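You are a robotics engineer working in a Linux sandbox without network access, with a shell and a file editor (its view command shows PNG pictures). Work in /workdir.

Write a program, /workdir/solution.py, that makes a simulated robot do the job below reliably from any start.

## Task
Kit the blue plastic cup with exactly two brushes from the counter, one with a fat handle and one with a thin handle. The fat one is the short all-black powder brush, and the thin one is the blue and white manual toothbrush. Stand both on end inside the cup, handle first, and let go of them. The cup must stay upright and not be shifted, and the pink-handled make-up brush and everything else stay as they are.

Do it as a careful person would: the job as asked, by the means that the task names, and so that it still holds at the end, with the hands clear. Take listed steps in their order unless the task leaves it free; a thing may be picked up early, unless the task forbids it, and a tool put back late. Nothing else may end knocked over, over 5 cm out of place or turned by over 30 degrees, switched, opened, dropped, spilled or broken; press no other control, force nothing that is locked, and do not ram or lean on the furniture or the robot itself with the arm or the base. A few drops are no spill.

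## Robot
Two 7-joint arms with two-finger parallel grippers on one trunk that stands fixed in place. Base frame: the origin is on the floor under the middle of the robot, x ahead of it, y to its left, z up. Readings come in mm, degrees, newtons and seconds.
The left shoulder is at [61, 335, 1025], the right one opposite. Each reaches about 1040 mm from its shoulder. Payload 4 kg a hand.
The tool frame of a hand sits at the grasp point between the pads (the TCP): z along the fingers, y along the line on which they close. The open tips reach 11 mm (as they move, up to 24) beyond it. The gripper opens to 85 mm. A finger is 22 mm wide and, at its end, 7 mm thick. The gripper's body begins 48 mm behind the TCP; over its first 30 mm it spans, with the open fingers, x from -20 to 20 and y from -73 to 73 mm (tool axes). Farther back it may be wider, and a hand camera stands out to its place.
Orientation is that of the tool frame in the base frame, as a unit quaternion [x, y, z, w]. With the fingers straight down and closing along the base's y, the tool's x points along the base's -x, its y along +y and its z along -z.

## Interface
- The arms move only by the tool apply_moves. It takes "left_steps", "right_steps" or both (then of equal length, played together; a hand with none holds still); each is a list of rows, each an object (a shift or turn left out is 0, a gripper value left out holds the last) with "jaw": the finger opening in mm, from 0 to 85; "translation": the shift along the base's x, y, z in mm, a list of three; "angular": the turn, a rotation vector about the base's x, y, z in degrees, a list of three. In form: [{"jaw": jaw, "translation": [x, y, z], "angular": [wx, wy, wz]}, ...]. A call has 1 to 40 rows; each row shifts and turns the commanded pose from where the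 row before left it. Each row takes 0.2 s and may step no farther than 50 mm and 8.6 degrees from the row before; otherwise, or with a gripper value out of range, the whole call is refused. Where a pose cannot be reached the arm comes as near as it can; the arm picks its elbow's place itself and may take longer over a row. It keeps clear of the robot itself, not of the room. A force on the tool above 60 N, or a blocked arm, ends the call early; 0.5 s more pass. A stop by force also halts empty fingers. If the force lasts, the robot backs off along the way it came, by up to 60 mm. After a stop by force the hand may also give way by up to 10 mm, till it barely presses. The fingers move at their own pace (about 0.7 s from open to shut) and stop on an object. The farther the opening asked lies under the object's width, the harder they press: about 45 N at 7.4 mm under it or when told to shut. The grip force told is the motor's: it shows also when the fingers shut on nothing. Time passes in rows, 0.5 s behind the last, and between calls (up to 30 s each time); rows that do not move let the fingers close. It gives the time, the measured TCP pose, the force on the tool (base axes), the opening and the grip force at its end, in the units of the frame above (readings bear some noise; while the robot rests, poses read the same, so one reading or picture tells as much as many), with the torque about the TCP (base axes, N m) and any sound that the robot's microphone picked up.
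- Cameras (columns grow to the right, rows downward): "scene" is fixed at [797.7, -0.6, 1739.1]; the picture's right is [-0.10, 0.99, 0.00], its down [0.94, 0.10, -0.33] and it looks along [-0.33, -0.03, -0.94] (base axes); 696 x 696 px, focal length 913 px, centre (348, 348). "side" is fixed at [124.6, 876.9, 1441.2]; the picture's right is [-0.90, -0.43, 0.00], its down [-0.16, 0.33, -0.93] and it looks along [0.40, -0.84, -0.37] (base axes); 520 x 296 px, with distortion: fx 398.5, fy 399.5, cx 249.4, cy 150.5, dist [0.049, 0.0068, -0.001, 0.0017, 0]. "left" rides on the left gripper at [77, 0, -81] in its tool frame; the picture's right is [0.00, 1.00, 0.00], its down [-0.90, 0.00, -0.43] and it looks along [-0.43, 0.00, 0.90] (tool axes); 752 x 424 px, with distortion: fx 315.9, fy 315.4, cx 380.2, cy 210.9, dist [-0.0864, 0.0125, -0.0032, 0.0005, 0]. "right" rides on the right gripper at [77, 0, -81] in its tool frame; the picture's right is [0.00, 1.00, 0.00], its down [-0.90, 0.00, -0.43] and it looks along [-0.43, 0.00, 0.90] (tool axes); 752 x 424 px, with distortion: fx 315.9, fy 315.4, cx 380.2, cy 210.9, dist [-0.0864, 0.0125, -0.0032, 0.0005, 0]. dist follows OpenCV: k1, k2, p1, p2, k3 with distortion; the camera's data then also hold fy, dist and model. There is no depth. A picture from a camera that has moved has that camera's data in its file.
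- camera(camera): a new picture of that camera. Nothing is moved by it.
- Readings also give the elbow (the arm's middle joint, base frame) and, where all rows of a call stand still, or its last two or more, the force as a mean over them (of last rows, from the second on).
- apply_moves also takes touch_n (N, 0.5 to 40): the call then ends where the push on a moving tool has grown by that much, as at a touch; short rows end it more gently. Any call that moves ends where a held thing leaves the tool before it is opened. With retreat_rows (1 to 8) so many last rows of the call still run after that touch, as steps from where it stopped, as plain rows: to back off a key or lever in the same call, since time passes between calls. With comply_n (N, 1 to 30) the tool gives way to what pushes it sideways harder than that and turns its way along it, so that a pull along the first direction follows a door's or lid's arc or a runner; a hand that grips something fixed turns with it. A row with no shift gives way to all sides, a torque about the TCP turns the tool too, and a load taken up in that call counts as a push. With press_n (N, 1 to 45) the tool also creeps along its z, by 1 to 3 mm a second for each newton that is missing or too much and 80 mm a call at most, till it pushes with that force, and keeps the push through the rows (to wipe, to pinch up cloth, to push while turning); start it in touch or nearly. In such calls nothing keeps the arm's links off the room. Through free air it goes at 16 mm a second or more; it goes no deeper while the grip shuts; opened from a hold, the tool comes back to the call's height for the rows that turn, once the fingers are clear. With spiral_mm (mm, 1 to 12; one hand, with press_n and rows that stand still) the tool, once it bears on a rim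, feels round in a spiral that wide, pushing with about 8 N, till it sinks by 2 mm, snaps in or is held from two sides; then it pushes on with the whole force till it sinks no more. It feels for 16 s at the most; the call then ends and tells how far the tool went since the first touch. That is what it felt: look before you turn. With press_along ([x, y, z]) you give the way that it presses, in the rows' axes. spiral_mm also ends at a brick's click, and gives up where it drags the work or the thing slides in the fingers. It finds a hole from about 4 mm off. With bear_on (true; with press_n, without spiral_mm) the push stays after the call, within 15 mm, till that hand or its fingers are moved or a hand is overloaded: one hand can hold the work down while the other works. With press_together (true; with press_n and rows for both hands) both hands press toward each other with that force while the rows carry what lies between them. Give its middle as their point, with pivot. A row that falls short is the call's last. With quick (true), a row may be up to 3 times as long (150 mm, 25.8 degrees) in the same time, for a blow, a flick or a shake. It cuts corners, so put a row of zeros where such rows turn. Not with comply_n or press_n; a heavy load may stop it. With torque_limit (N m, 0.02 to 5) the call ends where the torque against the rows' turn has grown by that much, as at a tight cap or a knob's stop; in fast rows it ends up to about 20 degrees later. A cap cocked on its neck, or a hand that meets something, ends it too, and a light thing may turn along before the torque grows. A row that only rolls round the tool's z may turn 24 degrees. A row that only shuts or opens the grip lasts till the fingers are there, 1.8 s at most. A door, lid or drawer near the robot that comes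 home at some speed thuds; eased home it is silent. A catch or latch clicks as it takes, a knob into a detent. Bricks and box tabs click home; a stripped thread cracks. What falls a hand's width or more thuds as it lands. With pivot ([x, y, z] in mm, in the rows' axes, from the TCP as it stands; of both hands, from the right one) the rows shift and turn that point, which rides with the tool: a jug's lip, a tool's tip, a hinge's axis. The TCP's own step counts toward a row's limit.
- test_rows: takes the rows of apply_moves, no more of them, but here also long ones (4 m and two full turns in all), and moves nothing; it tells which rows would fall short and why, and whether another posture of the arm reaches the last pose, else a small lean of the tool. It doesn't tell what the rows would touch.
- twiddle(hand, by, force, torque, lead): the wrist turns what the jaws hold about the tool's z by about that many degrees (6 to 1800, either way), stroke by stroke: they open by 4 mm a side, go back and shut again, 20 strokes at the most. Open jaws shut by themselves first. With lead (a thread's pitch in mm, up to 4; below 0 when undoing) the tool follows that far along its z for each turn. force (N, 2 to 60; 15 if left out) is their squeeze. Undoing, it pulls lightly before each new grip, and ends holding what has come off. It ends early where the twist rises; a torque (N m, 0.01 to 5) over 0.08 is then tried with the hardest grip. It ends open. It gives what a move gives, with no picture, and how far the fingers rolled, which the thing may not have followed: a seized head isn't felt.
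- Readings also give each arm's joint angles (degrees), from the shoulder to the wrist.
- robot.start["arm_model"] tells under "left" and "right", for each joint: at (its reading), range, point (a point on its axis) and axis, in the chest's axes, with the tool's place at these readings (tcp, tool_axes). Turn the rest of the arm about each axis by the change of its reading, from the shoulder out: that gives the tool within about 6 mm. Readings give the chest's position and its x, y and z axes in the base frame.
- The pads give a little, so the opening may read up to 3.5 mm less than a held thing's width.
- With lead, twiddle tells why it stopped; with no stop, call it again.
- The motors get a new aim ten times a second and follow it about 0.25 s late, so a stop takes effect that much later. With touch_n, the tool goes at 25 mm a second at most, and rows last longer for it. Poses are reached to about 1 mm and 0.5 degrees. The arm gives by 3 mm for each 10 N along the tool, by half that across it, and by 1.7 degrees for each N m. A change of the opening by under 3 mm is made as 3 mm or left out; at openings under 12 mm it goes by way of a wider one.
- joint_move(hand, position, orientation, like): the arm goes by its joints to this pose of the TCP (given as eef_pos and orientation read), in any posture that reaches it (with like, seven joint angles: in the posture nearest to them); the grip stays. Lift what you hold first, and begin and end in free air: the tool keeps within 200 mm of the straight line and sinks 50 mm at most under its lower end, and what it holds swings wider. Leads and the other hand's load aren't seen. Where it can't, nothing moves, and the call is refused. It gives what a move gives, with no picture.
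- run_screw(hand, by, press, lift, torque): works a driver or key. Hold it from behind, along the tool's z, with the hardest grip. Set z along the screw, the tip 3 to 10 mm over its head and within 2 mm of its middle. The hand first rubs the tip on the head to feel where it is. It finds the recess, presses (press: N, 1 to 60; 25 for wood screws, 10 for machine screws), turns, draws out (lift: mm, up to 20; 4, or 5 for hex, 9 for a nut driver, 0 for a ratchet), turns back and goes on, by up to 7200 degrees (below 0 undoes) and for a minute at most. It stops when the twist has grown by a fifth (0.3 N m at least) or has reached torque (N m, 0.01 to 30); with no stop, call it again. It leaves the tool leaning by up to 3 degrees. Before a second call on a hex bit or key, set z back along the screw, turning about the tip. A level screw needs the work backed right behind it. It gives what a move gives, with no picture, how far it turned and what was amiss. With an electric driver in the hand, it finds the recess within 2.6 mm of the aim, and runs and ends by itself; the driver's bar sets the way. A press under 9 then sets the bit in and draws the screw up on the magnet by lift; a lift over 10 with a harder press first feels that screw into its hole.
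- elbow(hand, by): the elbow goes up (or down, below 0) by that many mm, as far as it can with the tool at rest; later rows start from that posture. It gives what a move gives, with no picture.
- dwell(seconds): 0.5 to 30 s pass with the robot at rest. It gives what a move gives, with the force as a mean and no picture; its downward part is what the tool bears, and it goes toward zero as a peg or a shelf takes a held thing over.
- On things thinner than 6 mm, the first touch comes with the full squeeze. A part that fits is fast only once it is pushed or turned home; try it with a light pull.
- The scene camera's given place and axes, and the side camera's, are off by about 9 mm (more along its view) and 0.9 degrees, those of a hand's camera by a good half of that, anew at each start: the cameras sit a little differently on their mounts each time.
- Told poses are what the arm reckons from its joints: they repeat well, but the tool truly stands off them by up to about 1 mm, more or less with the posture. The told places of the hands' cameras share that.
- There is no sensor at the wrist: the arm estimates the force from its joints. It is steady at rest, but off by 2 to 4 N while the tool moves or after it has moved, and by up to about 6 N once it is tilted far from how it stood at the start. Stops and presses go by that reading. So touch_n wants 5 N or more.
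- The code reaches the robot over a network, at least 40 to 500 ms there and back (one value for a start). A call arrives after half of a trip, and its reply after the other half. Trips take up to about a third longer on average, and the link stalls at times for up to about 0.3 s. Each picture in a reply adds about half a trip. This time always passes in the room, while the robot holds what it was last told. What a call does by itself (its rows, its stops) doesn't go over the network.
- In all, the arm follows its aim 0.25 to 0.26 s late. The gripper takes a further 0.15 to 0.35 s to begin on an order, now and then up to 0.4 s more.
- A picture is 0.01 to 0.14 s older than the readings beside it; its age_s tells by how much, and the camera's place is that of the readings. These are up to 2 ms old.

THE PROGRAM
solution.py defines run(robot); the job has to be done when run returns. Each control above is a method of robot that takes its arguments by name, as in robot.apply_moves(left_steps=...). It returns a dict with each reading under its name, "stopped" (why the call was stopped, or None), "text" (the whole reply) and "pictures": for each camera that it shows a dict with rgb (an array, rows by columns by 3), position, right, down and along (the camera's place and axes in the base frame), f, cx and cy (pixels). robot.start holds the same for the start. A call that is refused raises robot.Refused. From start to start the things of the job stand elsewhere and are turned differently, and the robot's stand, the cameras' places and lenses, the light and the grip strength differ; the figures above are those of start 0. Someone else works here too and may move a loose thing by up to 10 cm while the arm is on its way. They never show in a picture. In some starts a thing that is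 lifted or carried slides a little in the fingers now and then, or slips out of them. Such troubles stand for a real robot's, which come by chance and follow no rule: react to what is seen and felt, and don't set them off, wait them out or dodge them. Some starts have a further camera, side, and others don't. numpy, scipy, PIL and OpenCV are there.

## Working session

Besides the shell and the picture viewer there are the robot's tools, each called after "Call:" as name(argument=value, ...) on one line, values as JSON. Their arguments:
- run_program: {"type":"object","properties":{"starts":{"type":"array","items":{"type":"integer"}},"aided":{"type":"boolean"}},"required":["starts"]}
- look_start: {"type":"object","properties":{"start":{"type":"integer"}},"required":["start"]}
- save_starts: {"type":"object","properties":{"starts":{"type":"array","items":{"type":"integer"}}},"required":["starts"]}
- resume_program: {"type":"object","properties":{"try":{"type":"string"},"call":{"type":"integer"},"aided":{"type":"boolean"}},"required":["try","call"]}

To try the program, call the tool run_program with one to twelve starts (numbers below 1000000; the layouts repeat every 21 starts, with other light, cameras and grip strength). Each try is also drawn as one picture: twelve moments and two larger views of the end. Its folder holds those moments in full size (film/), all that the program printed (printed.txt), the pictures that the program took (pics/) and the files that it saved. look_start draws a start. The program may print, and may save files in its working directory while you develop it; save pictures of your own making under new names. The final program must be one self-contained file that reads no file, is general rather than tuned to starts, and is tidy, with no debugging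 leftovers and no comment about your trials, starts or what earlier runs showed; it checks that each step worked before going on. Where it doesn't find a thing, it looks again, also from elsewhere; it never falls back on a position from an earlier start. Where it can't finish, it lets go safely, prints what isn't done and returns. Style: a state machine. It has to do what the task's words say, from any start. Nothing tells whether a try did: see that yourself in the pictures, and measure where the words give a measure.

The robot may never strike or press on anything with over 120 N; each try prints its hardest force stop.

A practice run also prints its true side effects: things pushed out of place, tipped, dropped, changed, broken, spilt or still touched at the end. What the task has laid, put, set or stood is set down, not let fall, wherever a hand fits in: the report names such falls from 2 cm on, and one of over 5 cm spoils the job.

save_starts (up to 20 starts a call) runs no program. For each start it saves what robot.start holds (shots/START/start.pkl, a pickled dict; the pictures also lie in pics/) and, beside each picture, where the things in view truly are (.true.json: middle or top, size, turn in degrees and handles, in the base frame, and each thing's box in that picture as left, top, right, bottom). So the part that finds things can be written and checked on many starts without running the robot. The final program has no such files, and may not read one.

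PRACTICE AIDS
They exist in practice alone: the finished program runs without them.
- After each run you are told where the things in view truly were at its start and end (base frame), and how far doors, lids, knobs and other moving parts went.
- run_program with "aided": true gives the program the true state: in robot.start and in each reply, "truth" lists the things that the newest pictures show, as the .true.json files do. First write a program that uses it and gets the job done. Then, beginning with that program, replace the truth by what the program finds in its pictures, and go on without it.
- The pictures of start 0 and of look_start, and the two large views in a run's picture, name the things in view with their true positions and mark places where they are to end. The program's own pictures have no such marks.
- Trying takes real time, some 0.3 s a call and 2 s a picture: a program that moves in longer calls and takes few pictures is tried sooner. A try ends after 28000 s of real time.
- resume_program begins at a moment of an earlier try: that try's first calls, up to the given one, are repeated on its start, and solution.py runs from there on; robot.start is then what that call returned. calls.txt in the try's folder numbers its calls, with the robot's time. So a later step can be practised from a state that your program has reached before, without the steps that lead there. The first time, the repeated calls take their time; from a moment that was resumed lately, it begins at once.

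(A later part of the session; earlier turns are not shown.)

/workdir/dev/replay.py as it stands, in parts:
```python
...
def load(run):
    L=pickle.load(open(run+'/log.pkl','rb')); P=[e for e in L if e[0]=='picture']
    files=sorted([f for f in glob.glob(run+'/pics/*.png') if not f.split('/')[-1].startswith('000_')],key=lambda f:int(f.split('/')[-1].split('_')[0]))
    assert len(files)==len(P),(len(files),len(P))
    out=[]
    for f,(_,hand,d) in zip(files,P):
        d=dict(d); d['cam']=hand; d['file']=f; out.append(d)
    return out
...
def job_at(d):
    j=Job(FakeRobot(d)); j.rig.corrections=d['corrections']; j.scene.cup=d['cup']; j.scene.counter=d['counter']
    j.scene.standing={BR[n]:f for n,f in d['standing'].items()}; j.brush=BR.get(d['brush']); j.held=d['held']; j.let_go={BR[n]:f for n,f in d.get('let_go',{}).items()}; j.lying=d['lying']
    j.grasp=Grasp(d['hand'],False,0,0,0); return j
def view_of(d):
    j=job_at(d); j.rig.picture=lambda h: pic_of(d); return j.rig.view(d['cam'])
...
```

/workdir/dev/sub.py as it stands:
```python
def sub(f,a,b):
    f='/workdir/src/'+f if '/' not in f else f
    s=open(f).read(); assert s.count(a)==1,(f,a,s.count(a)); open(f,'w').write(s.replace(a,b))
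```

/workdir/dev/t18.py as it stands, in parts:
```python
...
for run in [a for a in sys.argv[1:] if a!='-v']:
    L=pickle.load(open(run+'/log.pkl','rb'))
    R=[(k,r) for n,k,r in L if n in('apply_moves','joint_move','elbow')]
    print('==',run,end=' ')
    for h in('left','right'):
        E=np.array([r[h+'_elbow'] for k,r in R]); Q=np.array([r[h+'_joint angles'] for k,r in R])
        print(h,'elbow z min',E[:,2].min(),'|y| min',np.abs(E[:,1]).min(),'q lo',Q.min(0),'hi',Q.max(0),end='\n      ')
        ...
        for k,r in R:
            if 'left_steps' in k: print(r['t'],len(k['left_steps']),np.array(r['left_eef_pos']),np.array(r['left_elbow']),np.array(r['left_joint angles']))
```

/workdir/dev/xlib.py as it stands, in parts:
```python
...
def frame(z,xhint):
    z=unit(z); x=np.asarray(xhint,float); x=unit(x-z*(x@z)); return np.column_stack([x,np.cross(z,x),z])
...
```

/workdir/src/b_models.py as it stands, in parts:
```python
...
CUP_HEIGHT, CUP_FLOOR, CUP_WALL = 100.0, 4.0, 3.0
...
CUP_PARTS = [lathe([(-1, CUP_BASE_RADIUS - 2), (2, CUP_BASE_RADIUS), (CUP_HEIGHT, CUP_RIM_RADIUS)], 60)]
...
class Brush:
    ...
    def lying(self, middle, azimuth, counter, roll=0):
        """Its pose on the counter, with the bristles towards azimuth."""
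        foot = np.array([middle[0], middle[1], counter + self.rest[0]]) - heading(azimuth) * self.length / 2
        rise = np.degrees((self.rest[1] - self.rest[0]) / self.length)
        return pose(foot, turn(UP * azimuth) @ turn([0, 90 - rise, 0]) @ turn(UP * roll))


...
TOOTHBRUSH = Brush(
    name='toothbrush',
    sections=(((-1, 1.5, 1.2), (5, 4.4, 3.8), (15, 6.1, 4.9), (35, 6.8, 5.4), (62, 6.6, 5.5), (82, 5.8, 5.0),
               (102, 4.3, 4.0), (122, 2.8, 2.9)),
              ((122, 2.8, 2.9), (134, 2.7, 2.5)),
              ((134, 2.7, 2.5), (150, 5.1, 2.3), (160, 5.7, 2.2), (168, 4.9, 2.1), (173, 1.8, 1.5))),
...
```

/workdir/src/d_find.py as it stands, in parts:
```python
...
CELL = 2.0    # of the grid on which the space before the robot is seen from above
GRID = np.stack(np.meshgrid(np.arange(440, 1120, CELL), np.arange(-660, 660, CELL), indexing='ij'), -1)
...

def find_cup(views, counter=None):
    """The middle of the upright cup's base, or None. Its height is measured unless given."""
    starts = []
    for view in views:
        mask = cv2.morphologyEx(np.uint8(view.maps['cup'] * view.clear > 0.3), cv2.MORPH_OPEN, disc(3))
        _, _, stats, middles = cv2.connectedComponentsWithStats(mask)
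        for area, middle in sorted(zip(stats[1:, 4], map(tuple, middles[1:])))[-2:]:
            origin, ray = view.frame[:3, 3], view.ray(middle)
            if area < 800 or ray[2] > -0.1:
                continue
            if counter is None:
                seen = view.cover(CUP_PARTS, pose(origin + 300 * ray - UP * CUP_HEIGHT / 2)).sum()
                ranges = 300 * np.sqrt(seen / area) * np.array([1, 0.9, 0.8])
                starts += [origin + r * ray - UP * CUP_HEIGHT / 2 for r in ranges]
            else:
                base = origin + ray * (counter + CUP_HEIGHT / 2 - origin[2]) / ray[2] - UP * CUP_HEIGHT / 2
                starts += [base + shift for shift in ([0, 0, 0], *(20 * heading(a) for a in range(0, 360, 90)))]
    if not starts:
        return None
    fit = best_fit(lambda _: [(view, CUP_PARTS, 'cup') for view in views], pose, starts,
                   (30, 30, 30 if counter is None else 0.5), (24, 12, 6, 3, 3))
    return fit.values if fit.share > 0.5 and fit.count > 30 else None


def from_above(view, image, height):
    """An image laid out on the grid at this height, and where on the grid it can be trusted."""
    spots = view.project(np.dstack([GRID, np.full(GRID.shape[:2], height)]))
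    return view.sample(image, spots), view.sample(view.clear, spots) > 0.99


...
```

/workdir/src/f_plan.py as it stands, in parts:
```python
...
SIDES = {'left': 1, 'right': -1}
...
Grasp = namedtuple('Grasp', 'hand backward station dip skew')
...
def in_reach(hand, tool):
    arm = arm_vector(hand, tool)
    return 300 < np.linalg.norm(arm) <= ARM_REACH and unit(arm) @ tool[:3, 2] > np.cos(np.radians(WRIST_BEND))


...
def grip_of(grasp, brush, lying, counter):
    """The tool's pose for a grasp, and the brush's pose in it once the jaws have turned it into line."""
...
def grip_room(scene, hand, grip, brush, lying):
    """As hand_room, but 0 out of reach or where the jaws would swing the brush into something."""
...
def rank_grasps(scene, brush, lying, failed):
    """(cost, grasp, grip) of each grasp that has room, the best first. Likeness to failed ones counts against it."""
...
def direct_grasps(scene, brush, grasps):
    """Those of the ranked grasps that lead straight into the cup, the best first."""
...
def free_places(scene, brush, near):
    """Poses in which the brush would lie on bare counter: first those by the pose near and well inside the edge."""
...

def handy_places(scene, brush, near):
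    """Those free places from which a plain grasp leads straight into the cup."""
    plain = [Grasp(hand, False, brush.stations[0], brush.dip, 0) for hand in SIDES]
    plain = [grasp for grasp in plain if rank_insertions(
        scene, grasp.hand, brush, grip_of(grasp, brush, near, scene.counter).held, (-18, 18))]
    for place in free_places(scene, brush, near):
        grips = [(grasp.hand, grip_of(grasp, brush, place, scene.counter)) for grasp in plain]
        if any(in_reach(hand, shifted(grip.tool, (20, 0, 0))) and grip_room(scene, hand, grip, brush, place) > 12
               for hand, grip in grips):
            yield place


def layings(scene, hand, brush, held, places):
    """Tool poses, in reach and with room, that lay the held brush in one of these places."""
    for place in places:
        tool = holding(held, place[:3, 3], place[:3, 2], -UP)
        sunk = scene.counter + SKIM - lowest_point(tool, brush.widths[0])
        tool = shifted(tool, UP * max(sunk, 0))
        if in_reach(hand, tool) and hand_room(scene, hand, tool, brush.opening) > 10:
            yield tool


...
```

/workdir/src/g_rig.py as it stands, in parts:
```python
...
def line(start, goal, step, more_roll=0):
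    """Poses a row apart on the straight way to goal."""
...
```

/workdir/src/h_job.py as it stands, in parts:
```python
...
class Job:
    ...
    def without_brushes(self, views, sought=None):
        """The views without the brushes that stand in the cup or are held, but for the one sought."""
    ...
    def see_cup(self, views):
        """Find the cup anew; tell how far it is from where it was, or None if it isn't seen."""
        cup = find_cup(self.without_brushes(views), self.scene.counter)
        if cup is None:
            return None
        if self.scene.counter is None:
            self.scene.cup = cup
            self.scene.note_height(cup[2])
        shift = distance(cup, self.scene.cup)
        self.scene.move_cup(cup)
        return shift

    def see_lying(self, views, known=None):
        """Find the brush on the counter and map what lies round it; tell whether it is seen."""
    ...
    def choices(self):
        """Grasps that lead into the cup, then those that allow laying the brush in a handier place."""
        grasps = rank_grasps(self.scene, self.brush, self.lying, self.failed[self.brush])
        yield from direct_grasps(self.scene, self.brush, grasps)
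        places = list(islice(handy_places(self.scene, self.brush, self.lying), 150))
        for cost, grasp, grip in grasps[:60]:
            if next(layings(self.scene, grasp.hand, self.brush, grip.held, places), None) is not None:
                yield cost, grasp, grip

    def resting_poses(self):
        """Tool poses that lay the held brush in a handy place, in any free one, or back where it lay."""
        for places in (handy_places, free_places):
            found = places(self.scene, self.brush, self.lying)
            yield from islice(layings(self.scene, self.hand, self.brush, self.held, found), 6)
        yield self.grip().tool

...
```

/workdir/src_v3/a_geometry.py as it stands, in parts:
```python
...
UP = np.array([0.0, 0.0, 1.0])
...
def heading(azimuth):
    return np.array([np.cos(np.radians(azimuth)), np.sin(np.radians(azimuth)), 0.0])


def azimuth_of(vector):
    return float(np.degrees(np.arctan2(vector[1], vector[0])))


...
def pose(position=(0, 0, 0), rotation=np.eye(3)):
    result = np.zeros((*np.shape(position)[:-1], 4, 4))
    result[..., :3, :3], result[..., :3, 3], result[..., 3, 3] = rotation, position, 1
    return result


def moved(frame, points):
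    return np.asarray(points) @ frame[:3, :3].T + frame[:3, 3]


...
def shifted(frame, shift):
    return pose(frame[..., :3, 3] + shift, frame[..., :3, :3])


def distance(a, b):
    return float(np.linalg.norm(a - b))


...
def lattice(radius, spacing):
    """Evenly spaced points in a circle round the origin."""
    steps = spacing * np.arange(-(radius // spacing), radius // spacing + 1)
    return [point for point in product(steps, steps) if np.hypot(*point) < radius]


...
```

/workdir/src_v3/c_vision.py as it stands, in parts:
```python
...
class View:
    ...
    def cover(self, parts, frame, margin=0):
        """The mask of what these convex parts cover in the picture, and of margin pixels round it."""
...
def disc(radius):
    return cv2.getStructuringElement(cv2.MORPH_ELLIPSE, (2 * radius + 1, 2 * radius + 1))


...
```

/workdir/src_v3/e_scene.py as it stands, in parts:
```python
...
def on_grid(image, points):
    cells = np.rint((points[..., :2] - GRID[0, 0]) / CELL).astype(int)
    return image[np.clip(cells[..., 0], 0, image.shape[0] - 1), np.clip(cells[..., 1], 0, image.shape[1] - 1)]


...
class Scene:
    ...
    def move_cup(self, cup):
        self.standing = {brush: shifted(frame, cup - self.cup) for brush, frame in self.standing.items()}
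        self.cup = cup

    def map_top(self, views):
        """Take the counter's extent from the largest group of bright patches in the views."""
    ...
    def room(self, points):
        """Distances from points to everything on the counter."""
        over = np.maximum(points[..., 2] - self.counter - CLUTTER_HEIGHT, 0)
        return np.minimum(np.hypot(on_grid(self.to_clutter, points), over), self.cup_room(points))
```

View /workdir/view/m.png

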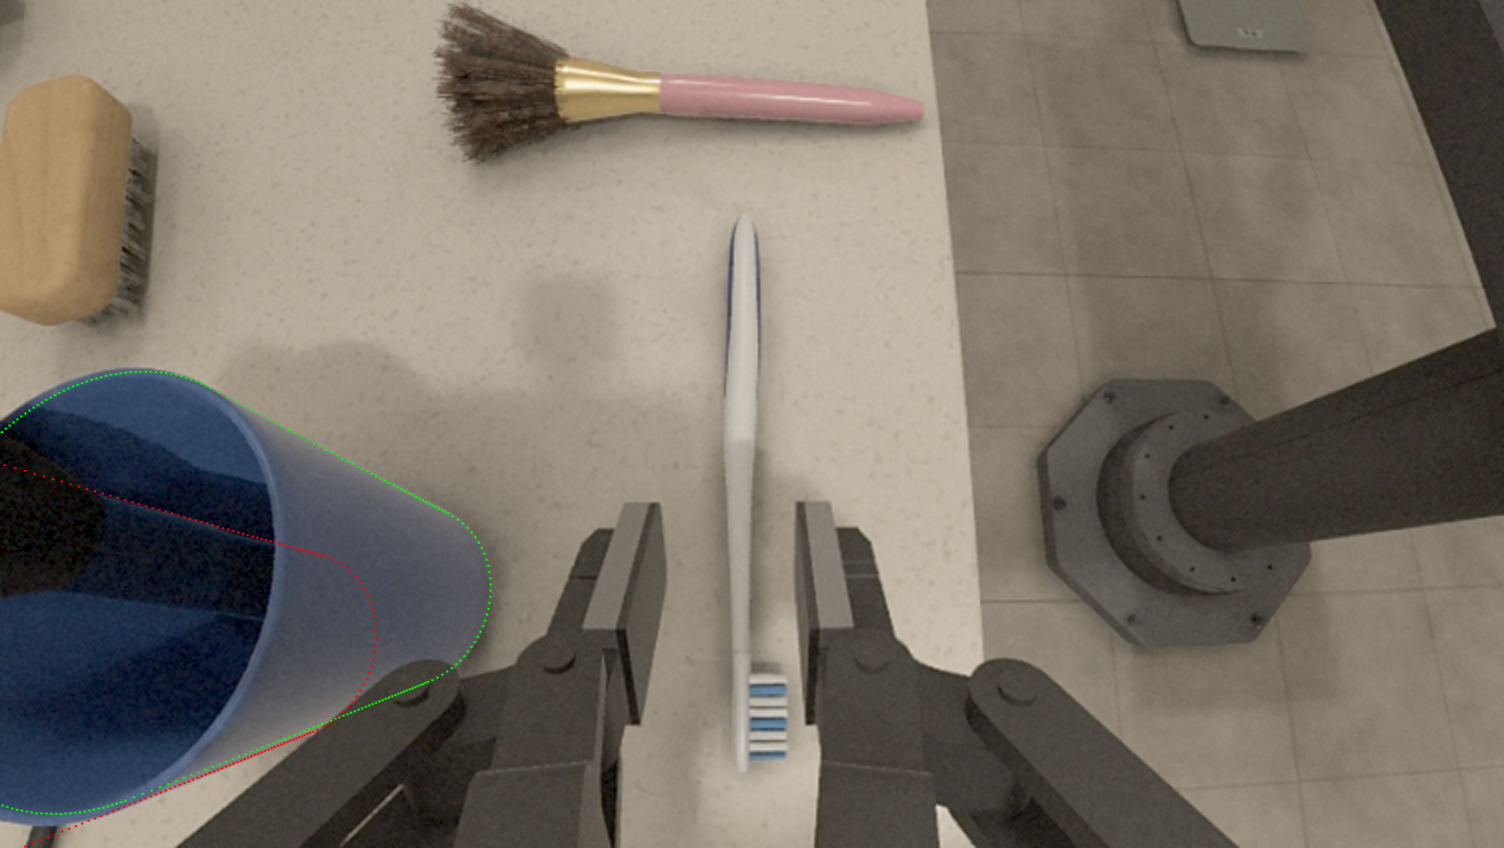

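```bash
cd /workdir && python3 - <<'E'
exec(open('dev/sub.py').read())
s=open('src/d_find.py').read()
a=s.index('def find_cup('); b=s.index('def from_above(')
s=s[:a]+'''def find_cup(views, known=None):
    """The middle of the upright cup's base, or None. Away from a known place it must show well, at the same height."""
    starts = [] if known is None else [known]
    for view in views:
        mask = cv2.morphologyEx(np.uint8(view.maps['cup'] * view.clear > 0.3), cv2.MORPH_OPEN, disc(3))
        _, _, stats, middles = cv2.connectedComponentsWithStats(mask)
        for area, middle in sorted(zip(stats[1:, 4], map(tuple, middles[1:])))[-2:]:
            origin, ray = view.frame[:3, 3] - UP * CUP_HEIGHT / 2, view.ray(middle)
            if area < 800 or ray[2] > -0.1:
                continue
            if known is None:
                seen = view.cover(CUP_PARTS, pose(origin + 300 * ray)).sum()
                starts += [origin + reach * np.sqrt(seen / area) * ray for reach in (300, 270, 240)]
            else:
                base = origin + ray * (known[2] - origin[2]) / ray[2]
                starts += [base + (*shift, 0) for shift in lattice(21, 20)]
    if not starts:
        return None
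    fit = best_fit(lambda _: [(view, CUP_PARTS, 'cup') for view in views], pose, starts,
                   (30, 30, 30 if known is None else 0.5), (24, 12, 6, 3, 3))
    unmoved = known is not None and distance(fit.values, known) < 8
    return fit.values if fit.share > 0.5 and fit.score > (20 if unmoved else 45) else None


'''+s[b:]
open('src/d_find.py','w').write(s)
sub('h_job.py','''        cup = find_cup(self.without_brushes(views), self.scene.counter)
''','''        known = None if self.scene.cup is None else np.append(self.scene.cup[:2], self.scene.counter)
        cup = find_cup(self.without_brushes(views), known)
''')
sub('h_job.py','''        if self.scene.counter is None:
            self.scene.cup = cup''','''        if known is None:
            self.scene.cup = cup''')
E
cat > dev/t27.py <<'E'
exec(open('/workdir/dev/replay.py').read())
# cup re-finding, with the right and with a wrong known place
rng=np.random.default_rng(0); out=[]
_bf=best_fit; last=[]
def best_fit(*a,**k):
    f=_bf(*a,**k); last.append(f); return f
for run in sys.argv[1:]:
    D=load(run); true=None
    for d in D:
        t=d['truth'].get('plastic cup')
        if t: true=np.array(t['centre'])-(0,0,50)
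    i=0
    while i<len(D):
        g=[D[i]]; i+=1
        while i<len(D) and D[i]['readings']['t']==g[0]['readings']['t'] and D[i]['cam']!=g[0]['cam']: g.append(D[i]); i+=1
        d=g[0]
        if len(d['corrections'])<2 or d['state']=='TAKE': continue
        j=job_at(d); V=[view_of(x) for x in g]
        res=[]
        for wrong in (0,1):
            j=job_at(d)
            if d['cup'] is not None and wrong: j.scene.move_cup(j.scene.cup+rng.uniform(20,100)*heading(rng.uniform(0,360)))
            last.clear(); r=j.see_cup(V)
            res.append((None if r is None else round(float(np.hypot(*(j.scene.cup-true)[:2])),1), last and round(float(last[-1].score))))
        out.append((run[-3:],d['state'],len(g),*res))
from collections import defaultdict
S=defaultdict(list)
for o in out: S[o[1]].append(o)
for k,v in S.items():
    for w in (3,4):
        e=[o[w][0] for o in v if o[w][0] is not None]
        print(k,'wrong' if w==4 else 'right',len(v),'found',len(e),'max err',max(e),'min score',min(o[w][1] for o in v if o[w][0] is not None))
print([o for o in out if any(x[0] is not None and x[0]>4.5 for x in o[3:])])
print([o for o in out if o[1]!='APPROACH' and any(x[0] is None for x in o[3:])])
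E
(python3 dev/t27.py runs/019_start12* > /tmp/a.txt &  python3 dev/t27.py runs/019_start13* > /tmp/b.txt; wait); cat /tmp/a.txt /tmp/b.txt
```

```text
SURVEY right 15 found 15 max err 2.7 min score 66
SURVEY wrong 15 found 15 max err 2.6 min score 64
APPROACH right 33 found 24 max err 2.5 min score 22
APPROACH wrong 33 found 12 max err 2.5 min score 46
AIM right 15 found 15 max err 2.3 min score 42
AIM wrong 15 found 10 max err 2.2 min score 47
LOWER right 10 found 10 max err 2.9 min score 40
LOWER wrong 10 found 9 max err 2.9 min score 68
VERIFY right 20 found 20 max err 1.9 min score 42
VERIFY wrong 20 found 18 max err 2.0 min score 49
[]
[('122', 'VERIFY', 1, (0.8, 60), (None, 31)), ('123', 'AIM', 2, (1.7, 42), (None, 30)), ('123', 'AIM', 2, (1.8, 44), (None, 36)), ('123', 'LOWER', 2, (1.7, 40), (None, 37)), ('127', 'AIM', 2, (2.0, 63), (None, 44)), ('128', 'AIM', 2, (1.0, 45), (None, 37)), ('129', 'VERIFY', 1, (0.7, 42), (None, 42)), ('129', 'AIM', 2, (2.3, 57), (None, 35))]
SURVEY right 18 found 18 max err 1.7 min score 56
SURVEY wrong 18 found 18 max err 1.8 min score 56
APPROACH right 36 found 28 max err 3.4 min score 27
APPROACH wrong 36 found 17 max err 2.7 min score 51
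AIM right 19 found 19 max err 2.4 min score 54
AIM wrong 19 found 14 max err 1.9 min score 45
LOWER right 15 found 15 max err 2.9 min score 73
LOWER wrong 15 found 15 max err 2.9 min score 65
VERIFY right 28 found 28 max err 1.8 min score 53
VERIFY wrong 28 found 27 max err 1.8 min score 47
[]
[('131', 'AIM', 2, (1.3, 73), (None, 22)), ('133', 'AIM', 2, (0.8, 63), (None, 35)), ('134', 'AIM', 2, (1.6, 58), (None, 24)), ('135', 'AIM', 2, (2.4, 59), (None, 38)), ('135', 'VERIFY', 1, (0.8, 60), (None, 37)), ('136', 'AIM', 2, (1.8, 65), (None, 34))]
```

```bash
cd /workdir && python3 - <<'E'
exec(open('dev/sub.py').read())
sub('d_find.py',"(20 if unmoved else 45)","(18 if unmoved else 33)")
import pickle,glob
for run in sorted(glob.glob('runs/019*')):
    L=[e for e in pickle.load(open(run+'/log.pkl','rb')) if e[0] in('apply_moves','joint_move')]
    for i,(n,k,r) in enumerate(L):
        if n=='joint_move':
            h=k['hand']; p=L[i-1][2]; print(run[-3:],h,p['t'],r['t'],p[h+'_joint angles'],'->',r[h+'_joint angles'],p[h+'_eef_pos'])
E
grep -h -B3 joint_move runs/019*/dev.txt | grep -v '^ ' ; grep -h test_rows runs/019*/dev.txt | sed -e 's/.*(row [0-9]*: //' -e 's/;.*//' | sort | uniq -c; cat dev/t18.py; python3 dev/t18.py runs/019*
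```

```text
122 right 109.0 115.3 [-59.1, 53.8, -101.8, 75.2, 84.4, 70.0, -37.9] -> [-17.8, 21.2, 4.7, 81.8, -16.9, 31.6, 20.2] [709.8, -540.1, 1170.1]
127 left 20.4 27.6 [128.5, -24.3, 135.8, 75.9, 20.1, 39.5, -4.8] -> [-16.8, 21.1, 6.4, 82.1, -18.5, 31.5, 22.0] [710.3, 540.4, 1180.3]
129 left 92.6 100.0 [-55.4, 31.5, -61.1, 75.2, -137.4, -43.6, 149.5] -> [-16.8, 21.1, 6.4, 82.3, -18.8, 31.3, 22.1] [709.6, 539.9, 1169.2]
130 right 193.2 200.7 [118.4, -31.0, 113.9, 78.7, -136.4, -42.5, 150.1] -> [-16.9, 21.1, 6.0, 82.0, -17.5, 31.6, 20.7] [709.5, -539.8, 1169.9]
132 right 120.2 130.2 [20.2, 31.6, 71.9, 78.1, 118.2, -54.6, -133.7] -> [-16.7, 21.0, 6.1, 82.3, -17.5, 31.0, 20.7] [709.5, -540.3, 1170.5]
SURVEY powder brush t=99.0 pic#16
--
SURVEY None t=0.0 pic#0
--
SURVEY powder brush t=83.6 pic#18
--
RELEASE toothbrush t=179.1 pic#25
VERIFY toothbrush t=184.4 pic#25
--
SURVEY powder brush t=108.8 pic#16
      1 joint 7 at its end (1 is at the shoulder)
import pickle,sys,glob,numpy as np
np.set_printoptions(precision=0,suppress=True,linewidth=200)
verbose='-v' in sys.argv
for run in [a for a in sys.argv[1:] if a!='-v']:
    L=pickle.load(open(run+'/log.pkl','rb'))
    R=[(k,r) for n,k,r in L if n in('apply_moves','joint_move','elbow')]
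    print('==',run,end=' ')
    for h in('left','right'):
        E=np.array([r[h+'_elbow'] for k,r in R]); Q=np.array([r[h+'_joint angles'] for k,r in R])
        print(h,'elbow z min',E[:,2].min(),'|y| min',np.abs(E[:,1]).min(),'q lo',Q.min(0),'hi',Q.max(0),end='\n      ')
    print()
    if verbose:
        for k,r in R:
            if 'left_steps' in k: print(r['t'],len(k['left_steps']),np.array(r['left_eef_pos']),np.array(r['left_elbow']),np.array(r['left_joint angles']))
== runs/019_start122 left elbow z min 1216.0 |y| min 176.1 q lo [ -25.   19.  -68.   22.  -37.  -21. -145.] hi [ 29.  63.  12. 102.  -2. 102.  98.]
      right elbow z min 1156.9 |y| min 41.0 q lo [ -60.    7. -102.   44.  -49.  -30.  -50.] hi [ 71.  73.  49. 121.  91.  93. 176.]
      
== runs/019_start123 left elbow z min 1231.0 |y| min 0.0 q lo [ -14.   11.  -27.   28.  -47.   23. -144.] hi [ 67.  61.  39.  88.  39.  95. 155.]
      right elbow z min 1175.8 |y| min 196.0 q lo [  -5.   20.  -20.   21. -133.   28.   15.] hi [ 32.  69.  30. 102. -18.  87. 144.]
      
== runs/019_start127 left elbow z min 1099.0 |y| min 8.0 q lo [ -58.  -25.  -89.   20.  -18.   14. -159.] hi [162.  81. 139.  90.  63. 106. 176.]
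      right elbow z min 1307.8 |y| min 286.0 q lo [-14.  20. -68.  82. -36. -20.   4.] hi [20. 48. 12. 98. -5. 34. 78.]
      
== runs/019_start128 left elbow z min 1140.8 |y| min 34.0 q lo [-67.  12. -88.  20. -50. -31. -91.] hi [ 59.  75.  20. 124.  49. 104. 176.]
      right elbow z min 1391.9 |y| min 235.1 q lo [  -0.   20.   -1.   83. -131.   27.   17.] hi [ 34.  29.  33.  99. -21.  36. 141.]
      
== runs/019_start129 left elbow z min 1171.1 |y| min 257.8 q lo [ -56.    9.  -61.   19. -137.  -48. -139.] hi [ 32.  70.  14. 134.  16.  99. 154.]
      right elbow z min 1292.0 |y| min 92.0 q lo [  -1.    8.   13.   59. -172.  -10. -133.] hi [ 60.  50.  53. 134.  -3.  71. 172.]
      
== runs/019_start130 left elbow z min 1194.1 |y| min 251.1 q lo [ -69.   10.  -75.   21.  -70.   23. -129.] hi [ 37.  66.  29. 118.   6. 100. 155.]
      right elbow z min 1291.1 |y| min 78.1 q lo [ -17.  -32.    6.   64. -175.  -42. -131.] hi [118.  50. 114. 134.  -8.  72. 173.]
      
== runs/019_start131 left elbow z min 1161.9 |y| min 158.9 q lo [ -30.   20.  -59.   18.  -32.  -15. -147.] hi [ 32.  72.   6.  96.   2. 100.  94.]
      right elbow z min 1234.9 |y| min 43.0 q lo [-60.  21. -82.  56. -13. -24. -87.] hi [ 61.  61.  54. 125.  56.  88. 175.]
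      
== runs/019_start132 left elbow z min 1169.1 |y| min 144.0 q lo [ -31.   20.  -58.   19.  -23.  -14. -175.] hi [38. 70. 20. 97.  6. 98. 89.]
      right elbow z min 1234.3 |y| min 40.0 q lo [ -46.   19.  -81.   36.  -57.  -68. -149.] hi [ 62.  60.  72. 108. 137. 101. 143.]
      
== runs/019_start133 left elbow z min 1150.1 |y| min 64.2 q lo [ -51.   11.  -80.   21.  -18.   27. -135.] hi [ 59.  74.  16.  89.  70.  99. 175.]
      right elbow z min 1330.0 |y| min 203.9 q lo [-20.  20. -70.  82. -34. -27.   2.] hi [ 49.  44.  26. 109.  -1.  35.  68.]
      
== runs/019_start134 left elbow z min 1248.9 |y| min 243.0 q lo [ -27.    3.   -6.   30.  -92.   21. -115.] hi [ 47.  58.  32. 130.   0.  98. 146.]
      right elbow z min 1311.8 |y| min 70.9 q lo [   2.   11.  -27.   73.  -61.  -15. -138.] hi [ 74.  46.  59. 130. 110.  69.  41.]
      
== runs/019_start135 left elbow z min 1243.9 |y| min 259.9 q lo [ -58.    8.  -49.   30.  -88.   21. -137.] hi [ 38.  59.  23. 125.   6.  95. 153.]
      right elbow z min 1295.1 |y| min 52.0 q lo [ -62.   17.  -89.   62.   -2.  -15. -130.] hi [ 65.  51.  51. 129. 114.  72. 176.]
      
== runs/019_start136 left elbow z min 1219.1 |y| min 163.8 q lo [ -28.   13.  -64.   30.  -28.  -21. -151.] hi [ 34.  63.  15. 105.   8.  92. 150.]
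      right elbow z min 1238.0 |y| min 88.9 q lo [   3.   17.   19.   43. -133.  -14. -139.] hi [ 73.  59.  58. 122.   1.  78. 143.]
      
```

```bash
cd /workdir && cat > dev/t28.py <<'E'
exec(open('/workdir/dev/replay.py').read())
rng=np.random.default_rng(int(sys.argv[1])); N=int(sys.argv[2]); b=TOOTHBRUSH
for run in sys.argv[3:]:
    D=load(run)
    first=[d for d in D if d['state']=='SURVEY' and len(d['corrections'])==2][:2]
    second=[d for d in D if d['state']=='SURVEY' and d['brush']=='toothbrush' and d['standing']][:2] or [d for d in D if d['state']=='SURVEY' and d['standing']][:2]
    second=[d for d in D if d['state']=='SURVEY' and 'powder brush' in d['standing']][:2]
    j=job_at(second[0]); j.brush=b; j.scene.map_top([view_of(d) for d in first])
    assert j.see_lying([view_of(d) for d in second])
    sc=j.scene; mid=moved(j.lying,UP*b.length/2); res=[]; t0=time.time()
    while len(res)<N:
        m=mid+rng.uniform(30,150)*heading(rng.uniform(0,360)); az=90+rng.normal()*rng.choice([8,30])
        ly=b.lying(m[:2],az,sc.counter); sp=moved(ly,b.spine)
        if (sc.room(sp)-b.radii).min()<3 or on_grid(sc.to_edge,m)<15 or on_grid(sc.to_edge,sp[:25]).min()<=0: continue
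        j.lying=ly; c=next(j.choices(),None)
        G=rank_grasps(sc,b,ly,[]) if c is None else None
        kind='-' if c is None else ('L' if c[1].backward or not direct_grasps(sc,b,[c]) else 'D')
        res.append(kind)
        if c is None: print('    none',m[:2].round(),round(az),'cup',sc.cup[:2].round(),'room',(sc.room(sp)-b.radii).min().round(),'grasps',len(G),G[0][1] if G else '',flush=True)
    print(run,''.join(res),f'{(time.time()-t0)/N:.1f}s',flush=True)
E
python3 - <<'E'
import glob
seen={}
for r in sorted(glob.glob('/workdir/runs/019*')+glob.glob('/workdir/runs/012*')+glob.glob('/workdir/runs/014*')+glob.glob('/workdir/runs/011*'))[::-1]:
    n=int(r.split('start')[1])%21
    seen.setdefault(n,r.replace('/workdir/',''))
print(len(seen)); L=[seen[k] for k in sorted(seen)]
open('/tmp/l1','w').write(' '.join(L[::2])); open('/tmp/l2','w').write(' '.join(L[1::2]))
E
export OMP_NUM_THREADS=1 OPENBLAS_NUM_THREADS=1
(timeout 560 python3 dev/t28.py 1 14 $(cat /tmp/l1) > /tmp/a.txt 2>&1 &  timeout 560 python3 dev/t28.py 2 14 $(cat /tmp/l2) > /tmp/b.txt 2>&1; wait); cat /tmp/a.txt /tmp/b.txt
```

```text
21
runs/014_start126 DDDDDDDDDDDDDD 5.6s
    none [833. 211.] 90 cup [758. 250.] room 43.0 grasps 2 Grasp(hand='right', backward=True, station=70, dip=35, skew=-32)
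runs/019_start128 DDDDDDDLLDDDL- 6.5s
    none [891. 113.] 48 cup [660.  64.] room 15.0 grasps 30 Grasp(hand='right', backward=True, station=95, dip=35, skew=-10)
runs/019_start130 D-DDLDDDDDDDDD 5.6s
runs/019_start132 DDDDDDDLLLDDDL 2.3s
runs/019_start134 DDDDDDDDDDDDDD 5.4s
runs/019_start136 DDDDDDDDDDDDDD 6.6s
runs/012_start117 DDDDDLDDDLDDLD 4.6s
runs/019_start127 DDDDDLDDDDDLDD 5.8s
    none [757.  62.] 136 cup [680.  44.] room 6.0 grasps 0 
runs/019_start129 DDDDLDLDDDDD-D 5.7s
runs/019_start131 DDDDDDDDDDDDDD 5.5s
runs/019_start133 DDDDDDDDDDDDDD 5.7s
runs/019_start135 LDDDDDDDDDDDDD 4.1s
runs/012_start116 DLDLDDLDDDDDDD 6.0s
```

```bash
cd /workdir; pgrep -fa t28 ; cat /tmp/l1; echo; cat /tmp/l2; echo; cat /tmp/a.txt /tmp/b.txt; grep -n "unmoved" src/d_find.py
```

```text
runs/014_start126 runs/019_start128 runs/019_start130 runs/019_start132 runs/019_start134 runs/019_start136 runs/012_start117 runs/012_start119 runs/014_start142 runs/019_start123 runs/014_start125
runs/019_start127 runs/019_start129 runs/019_start131 runs/019_start133 runs/019_start135 runs/012_start116 runs/014_start139 runs/012_start120 runs/019_start122 runs/014_start145
runs/014_start126 DDDDDDDDDDDDDD 5.6s
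    none [833. 211.] 90 cup [758. 250.] room 43.0 grasps 2 Grasp(hand='right', backward=True, station=70, dip=35, skew=-32)
runs/019_start128 DDDDDDDLLDDDL- 6.5s
    none [891. 113.] 48 cup [660.  64.] room 15.0 grasps 30 Grasp(hand='right', backward=True, station=95, dip=35, skew=-10)
runs/019_start130 D-DDLDDDDDDDDD 5.6s
runs/019_start132 DDDDDDDLLLDDDL 2.3s
runs/019_start134 DDDDDDDDDDDDDD 5.4s
runs/019_start136 DDDDDDDDDDDDDD 6.6s
runs/012_start117 DDDDDLDDDLDDLD 4.6s
runs/019_start127 DDDDDLDDDDDLDD 5.8s
    none [757.  62.] 136 cup [680.  44.] room 6.0 grasps 0 
runs/019_start129 DDDDLDLDDDDD-D 5.7s
runs/019_start131 DDDDDDDDDDDDDD 5.5s
runs/019_start133 DDDDDDDDDDDDDD 5.7s
runs/019_start135 LDDDDDDDDDDDDD 4.1s
runs/012_start116 DLDLDDLDDDDDDD 6.0s
41:    unmoved = known is not None and distance(fit.values, known) < 8
42:    return fit.values if fit.share > 0.5 and fit.score > (18 if unmoved else 33) else None
101:            unmoved = known is not None and brush.travel(known, fit.frame) < 6
102:            if fit.share > 0.5 and fit.count > 35 and handle and (head or unmoved):
```

```bash
cd /workdir && cat > dev/t29.py <<'E'
exec(open('/workdir/dev/replay.py').read())
b=TOOTHBRUSH
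def scene_of(run):
    D=load(run)
    first=[d for d in D if d['state']=='SURVEY' and len(d['corrections'])==2][:2]
    second=[d for d in D if d['state']=='SURVEY' and 'powder brush' in d['standing']][:2]
    j=job_at(second[0]); j.brush=b; j.scene.map_top([view_of(d) for d in first])
    assert j.see_lying([view_of(d) for d in second]); return j
def plot(j,extra=()):
    sc=j.scene; im=np.zeros((*sc.top.shape,3),np.uint8); im[sc.top]=200; im[sc.taken]=(60,60,160)
    P=lambda p: tuple(int(x) for x in ((np.array(p[:2])-GRID[0,0])/CELL)[::-1])
    cv2.circle(im,P(sc.cup),18,(200,80,0),-1)
    for f in extra: cv2.line(im,P(f[:3,3]),P(moved(f,UP*b.length)),(0,160,0),1)
    cv2.line(im,P(j.lying[:3,3]),P(moved(j.lying,UP*b.length)),(0,0,255),3); cv2.circle(im,P(moved(j.lying,UP*b.length)),5,(0,0,255),-1)
    return im[::-1,::-1][20:300,130:530]
if __name__=='__main__':
  o=[]
  for run,m,az in(('runs/019_start128',(833,211),90),('runs/019_start130',(891,113),48),('runs/019_start129',(757,62),136)):
    j=scene_of(run); sc=j.scene; j.lying=b.lying(m,az,sc.counter); t0=time.time()
    G=rank_grasps(sc,b,j.lying,[]); H=list(handy_places(sc,b,j.lying)); F=free_places(sc,b,j.lying)
    print(run,len(G),'handy',len(H),'free',len(F),f'{time.time()-t0:.0f}s')
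    for c,g,gr in G[:3]:
        print('  ',g,[k for k,p in enumerate(H) if next(layings(sc,g.hand,b,gr.held,[p]),None) is not None][:8],len(list(layings(sc,g.hand,b,gr.held,F))))
    o.append(plot(j,H))
  cv2.imwrite('view/m.png',cv2.resize(np.hstack(o),None,fx=1.4,fy=1.4))
E
python3 dev/t29.py
```

```text
runs/019_start128 2 handy 86 free 416 2s
   Grasp(hand='right', backward=True, station=70, dip=35, skew=-32) [] 68
   Grasp(hand='right', backward=True, station=50, dip=35, skew=-32) [] 68
runs/019_start130 29 handy 193 free 768 2s
   Grasp(hand='right', backward=True, station=95, dip=35, skew=-10) [] 116
   Grasp(hand='right', backward=True, station=118, dip=35, skew=-10) [] 119
   Grasp(hand='left', backward=True, station=95, dip=35, skew=-20) [] 132
runs/019_start129 0 handy 282 free 934 2s
```

View /workdir/view/m.png

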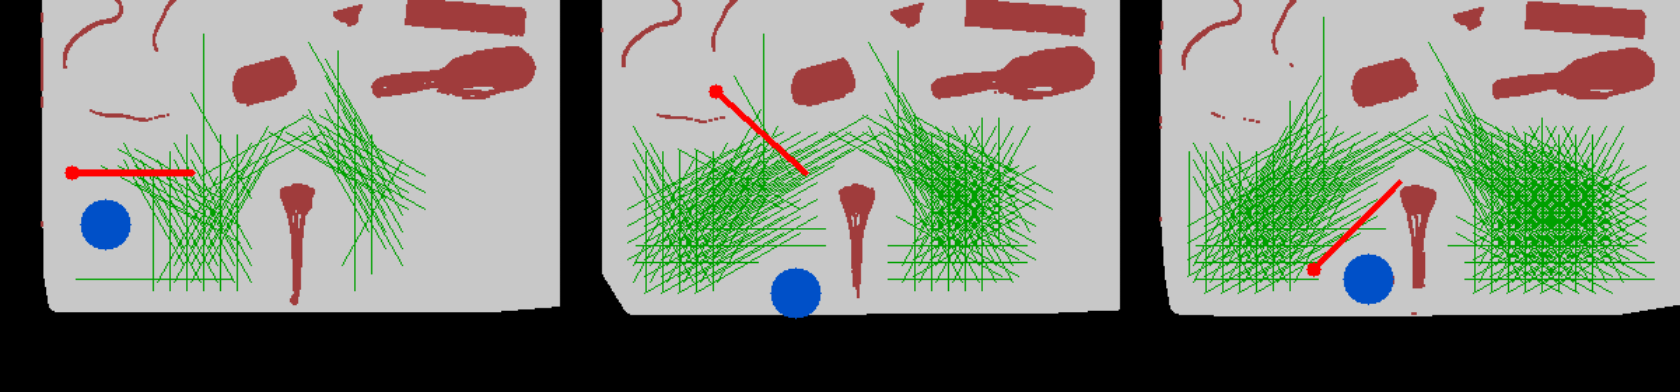

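```bash
cd /workdir && python3 - <<'E'
exec(open('dev/sub.py').read())
s=open('src/f_plan.py').read()
a=s.index('def handy_places('); b=s.index('def layings(')
s=s[:a]+'''def places_for(scene, brush, near, grasps):
    """Those free places in which one of these grasps has ample reach and room."""
    for place in free_places(scene, brush, near):
        grips = [(grasp.hand, grip_of(grasp, brush, place, scene.counter)) for grasp in grasps]
        if any(in_reach(hand, shifted(grip.tool, (20, 0, 0))) and grip_room(scene, hand, grip, brush, place) > 12
               for hand, grip in grips):
            yield place


def handy_places(scene, brush, near):
    """Places from which a plain grasp leads straight into the cup."""
    plain = [Grasp(hand, False, brush.stations[0], brush.dip, 0) for hand in SIDES]
    return places_for(scene, brush, near, [grasp for grasp in plain if rank_insertions(
        scene, grasp.hand, brush, grip_of(grasp, brush, near, scene.counter).held, (-18, 18))])


def open_places(scene, brush, near):
    """Places in which the brush can be taken from straight above, and so be turned any way."""
    return places_for(scene, brush, near, [Grasp(hand, False, brush.length / 2, 90, 0) for hand in SIDES])


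'''+s[b:]
open('src/f_plan.py','w').write(s)
sub('h_job.py','''        places = list(islice(handy_places(self.scene, self.brush, self.lying), 150))
        for cost, grasp, grip in grasps[:60]:
            if next(layings(self.scene, grasp.hand, self.brush, grip.held, places), None) is not None:
                yield cost, grasp, grip
''','''        for better_places in (handy_places, open_places):
            places = list(better_places(self.scene, self.brush, self.lying))
            for cost, grasp, grip in grasps[:60]:
                if next(layings(self.scene, grasp.hand, self.brush, grip.held, places), None) is not None:
                    yield cost, grasp, grip
''')
sub('h_job.py','''then those that allow laying the brush in a handier place."""''','''then those that allow laying the brush in a better place."""''')
sub('h_job.py','''        """Tool poses that lay the held brush in a handy place, in any free one, or back where it lay."""
        for places in (handy_places, free_places):''','''        """Tool poses that lay the held brush in the best kind of place that they can, or back where it lay."""
        for places in (handy_places, open_places, free_places):''')
E
cat > dev/t30.py <<'E'
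__name__='x'; exec(open('/workdir/dev/t29.py').read())
def chain(j,depth=4):
    sc=j.scene; out=[]
    for _ in range(depth):
        c=next(j.choices(),None)
        if c is None: return out+['none']
        if not c[1].backward and direct_grasps(sc,b,[c]): return out+['D']
        j.grasp=c[1]; j.held=c[2].held; T=next(j.resting_poses()); f=T@j.held; j.held=None
        j.lying=b.lying(moved(f,UP*b.length/2)[:2],azimuth_of(f[:3,2]),sc.counter)
        out.append((tuple(c[1]),moved(f,UP*b.length/2)[:2].round().tolist(),round(azimuth_of(f[:3,2]))))
    return out+['loop']
if sys.argv[1]=='hard':
  for run,m,az in(('runs/019_start128',(833,211),90),('runs/019_start130',(891,113),48)):
    j=scene_of(run); j.lying=b.lying(m,az,j.scene.counter); t0=time.time(); print(run,chain(j),f'{time.time()-t0:.0f}s')
else:
  rng=np.random.default_rng(int(sys.argv[1])); N=int(sys.argv[2])
  _ri=rank_insertions; cache={}
  def rank_insertions(scene,hand,brush,held,*a):
    k=(hand,tuple(np.round(held[:3,2:]/(0.05,2)).ravel()),a)
    if k not in cache: cache[k]=_ri(scene,hand,brush,held,*a)
    return cache[k]
  for run in sys.argv[3:]:
    j=scene_of(run); sc=j.scene; mid=moved(j.lying,UP*b.length/2); res=[]; t0=time.time(); cache.clear()
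    while len(res)<N:
        m=mid+rng.uniform(30,140)*heading(rng.uniform(0,360)); az=90+rng.normal()*rng.choice([8,30])
        ly=b.lying(m[:2],az,sc.counter); sp=moved(ly,b.spine)
        if (sc.room(sp)-b.radii).min()<3 or on_grid(sc.to_edge,m)<15 or on_grid(sc.to_edge,sp[:25]).min()<=0: continue
        j.lying=ly; c=chain(j); res.append(str(len(c)-1) if c[-1]=='D' else '-')
        if c[-1]!='D': print('    ',m[:2].round(),round(az),'cup',sc.cup[:2].round(),'room',(sc.room(sp)-b.radii).min().round(),c,flush=True)
    print(run,''.join(res),f'{(time.time()-t0)/N:.1f}s',flush=True)
E
export OMP_NUM_THREADS=1 OPENBLAS_NUM_THREADS=1
python3 dev/t30.py hard
(timeout 480 python3 dev/t30.py 3 30 $(cat /tmp/l1) > /tmp/a.txt 2>&1 &  timeout 480 python3 dev/t30.py 4 30 $(cat /tmp/l2) > /tmp/b.txt 2>&1; wait); cat /tmp/a.txt /tmp/b.txt
```

```text
runs/019_start128 [(('right', True, 70, 35, -32), [680.0, 180.0], 90), 'D'] 9s
runs/019_start130 [(('left', True, 95, 48, -32), [704.0, -156.0], -90), 'D'] 11s
runs/014_start126 000000001000100000000100110100 1.5s
     [880. 109.] 112 cup [758. 250.] room 16.0 ['none']
     [819. 189.] 106 cup [758. 250.] room 7.0 ['none']
runs/019_start128 00000-110000-00001000110010000 1.5s
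runs/019_start130 010000000000000000000000000001 1.0s
     [831.   2.] 87 cup [ 856. -104.] room 4.0 ['none']
runs/019_start132 0000001000-0000000000100000100 1.0s
runs/019_start134 000011000000000000000000000000 1.0s
runs/019_start136 000011010000000000000010000000 1.5s
     [771. -56.] 104 cup [790.  80.] room 6.0 ['none']
runs/012_start117 0000010000011-0001000010100000 1.3s
runs/012_start119 000000000000000000000000001000 1.0s
runs/014_start142 000000000000000000100000000000 0.7s
     [762. 141.] 88 cup [808. 151.] room 13.0 ['none']
     [765. 133.] 91 cup [808. 151.] room 11.0 ['none']
     [770. 179.] 87 cup [808. 151.] room 5.0 ['none']
     [771. 117.] 97 cup [808. 151.] room 9.0 ['none']
     [847. 139.] 88 cup [808. 151.] room 7.0 ['none']
     [888.  73.] 94 cup [808. 151.] room 25.0 ['none']
runs/019_start123 00-00-0-000010000-000-0001-000 1.2s
     [801. 119.] 81 cup [851.  87.] room 19.0 ['none']
     [804.  94.] 85 cup [851.  87.] room 6.0 ['none']
     [827.   6.] 110 cup [851.  87.] room 14.0 ['none']
     [812.  99.] 93 cup [851.  87.] room 4.0 ['none']
     [808. 115.] 79 cup [851.  87.] room 13.0 ['none']
runs/014_start125 00-000000-0000--000000000100-0 0.8s
     [749. 197.] 96 cup [789. 205.] room 7.0 ['none']
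     [777. 133.] 129 cup [789. 205.] room 23.0 ['none']
runs/019_start127 000000010000000000-0000010000- 1.2s
     [645.   7.] 88 cup [680.  44.] room 3.0 ['none']
     [810.  20.] 151 cup [680.  44.] room 14.0 ['none']
     [645.  17.] 97 cup [680.  44.] room 7.0 ['none']
runs/019_start129 100-0001000000001000-0011-0000 1.4s
runs/019_start131 000000000000000000001000000000 0.7s
     [816. 111.] 36 cup [779. 146.] room 8.0 ['none']
runs/019_start133 00010000-000000000000100000000 1.0s
runs/019_start135 000000000000000000010100000000 1.0s
runs/012_start116 000000011000000010000101000000 1.4s
runs/014_start139 000000000000000000010101000000 1.0s
runs/012_start120 000000000000000000100000000000 0.9s
runs/019_start122 000000000000000000000000010000 0.8s
runs/014_start145 000000000010000000000000000000 1.0s
```

```bash
cd /workdir && cat /tmp/a.txt /tmp/b.txt > dev/hard.txt && cat > dev/t31.py <<'E'
import re,sys
__name__='x'; exec(open('/workdir/dev/t29.py').read())
src=open('/workdir/dev/t30.py').read(); exec(src[src.index('def chain'):src.index("if sys.argv[1]=='hard'")])
cases=[];pend=[]
for l in open('dev/hard.txt'):
    m=re.match(r'\s+\[\s*(\S+)\s+(\S+?)\s*\] (\S+)',l)
    if m: pend.append(((float(m[1]),float(m[2])),float(m[3])))
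    elif pend: cases.append((l.split()[0],pend)); pend=[]
_ri=rank_insertions; cache={}
def rank_insertions(scene,hand,brush,held,*a):
    k=(hand,tuple(np.round(held[:3,2:]/(0.05,2)).ravel()),a)
    if k not in cache: cache[k]=_ri(scene,hand,brush,held,*a)
    return cache[k]
exec(sys.argv[1])
ok=0
for run,L in cases:
    j=scene_of(run); cache.clear()
    for m,az in L:
        j.lying=b.lying(m,az,j.scene.counter); n=len(rank_grasps(j.scene,b,j.lying,[])); c=chain(j) if n else ['none']; ok+=c[-1]=='D'
        print(m,az,j.scene.cup[:2].round(),n,c[0] if len(c)>1 else '',len(c)-1,c[-1],flush=True)
print(ok)
E
export OMP_NUM_THREADS=1 OPENBLAS_NUM_THREADS=1
(python3 dev/t31.py "b.stations+=(26,)" > /tmp/a.txt 2>&1 &  python3 dev/t31.py "b.stations+=(26,166)" > /tmp/b.txt 2>&1; wait); cat /tmp/a.txt; diff /tmp/a.txt /tmp/b.txt | grep '^>'
```

```text
(880.0, 109.0) 112.0 [758. 250.] 1 (('left', False, 26, 35, 32), [848.0, 108.0], 180) 1 D
(819.0, 189.0) 106.0 [758. 250.] 0  0 none
(831.0, 2.0) 87.0 [ 856. -104.] 0  0 none
(771.0, -56.0) 104.0 [790.  80.] 6 (('right', True, 26, 48, -20), [680.0, 132.0], 90) 1 D
(762.0, 141.0) 88.0 [808. 151.] 0  0 none
(765.0, 133.0) 91.0 [808. 151.] 0  0 none
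(770.0, 179.0) 87.0 [808. 151.] 0  0 none
(771.0, 117.0) 97.0 [808. 151.] 0  0 none
(847.0, 139.0) 88.0 [808. 151.] 0  0 none
(888.0, 73.0) 94.0 [808. 151.] 0  0 none
(801.0, 119.0) 81.0 [851.  87.] 1 (('right', True, 26, 56, -10), [728.0, 108.0], 90) 1 D
(804.0, 94.0) 85.0 [851.  87.] 0  0 none
(827.0, 6.0) 110.0 [851.  87.] 0  0 none
(812.0, 99.0) 93.0 [851.  87.] 0  0 none
(808.0, 115.0) 79.0 [851.  87.] 1 (('right', True, 26, 56, -10), [728.0, 108.0], 90) 1 D
(749.0, 197.0) 96.0 [789. 205.] 0  0 none
(777.0, 133.0) 129.0 [789. 205.] 7 (('left', False, 26, 64, 10), [776.0, 84.0], 150) 1 D
(645.0, 7.0) 88.0 [680.  44.] 6 (('right', True, 26, 48, 0), [680.0, -204.0], 90) 1 D
(810.0, 20.0) 151.0 [680.  44.] 2 (('left', False, 26, 56, 10), [800.0, 84.0], 120) 1 D
(645.0, 17.0) 97.0 [680.  44.] 1 (('right', True, 26, 76, 0), [680.0, -180.0], -90) 1 D
(816.0, 111.0) 36.0 [779. 146.] 0  0 none
8
> (765.0, 133.0) 91.0 [808. 151.] 4  0 D
> (847.0, 139.0) 88.0 [808. 151.] 3  0 D
> (749.0, 197.0) 96.0 [789. 205.] 10  0 D
> (645.0, 17.0) 97.0 [680.  44.] 3  0 D
> 11
```

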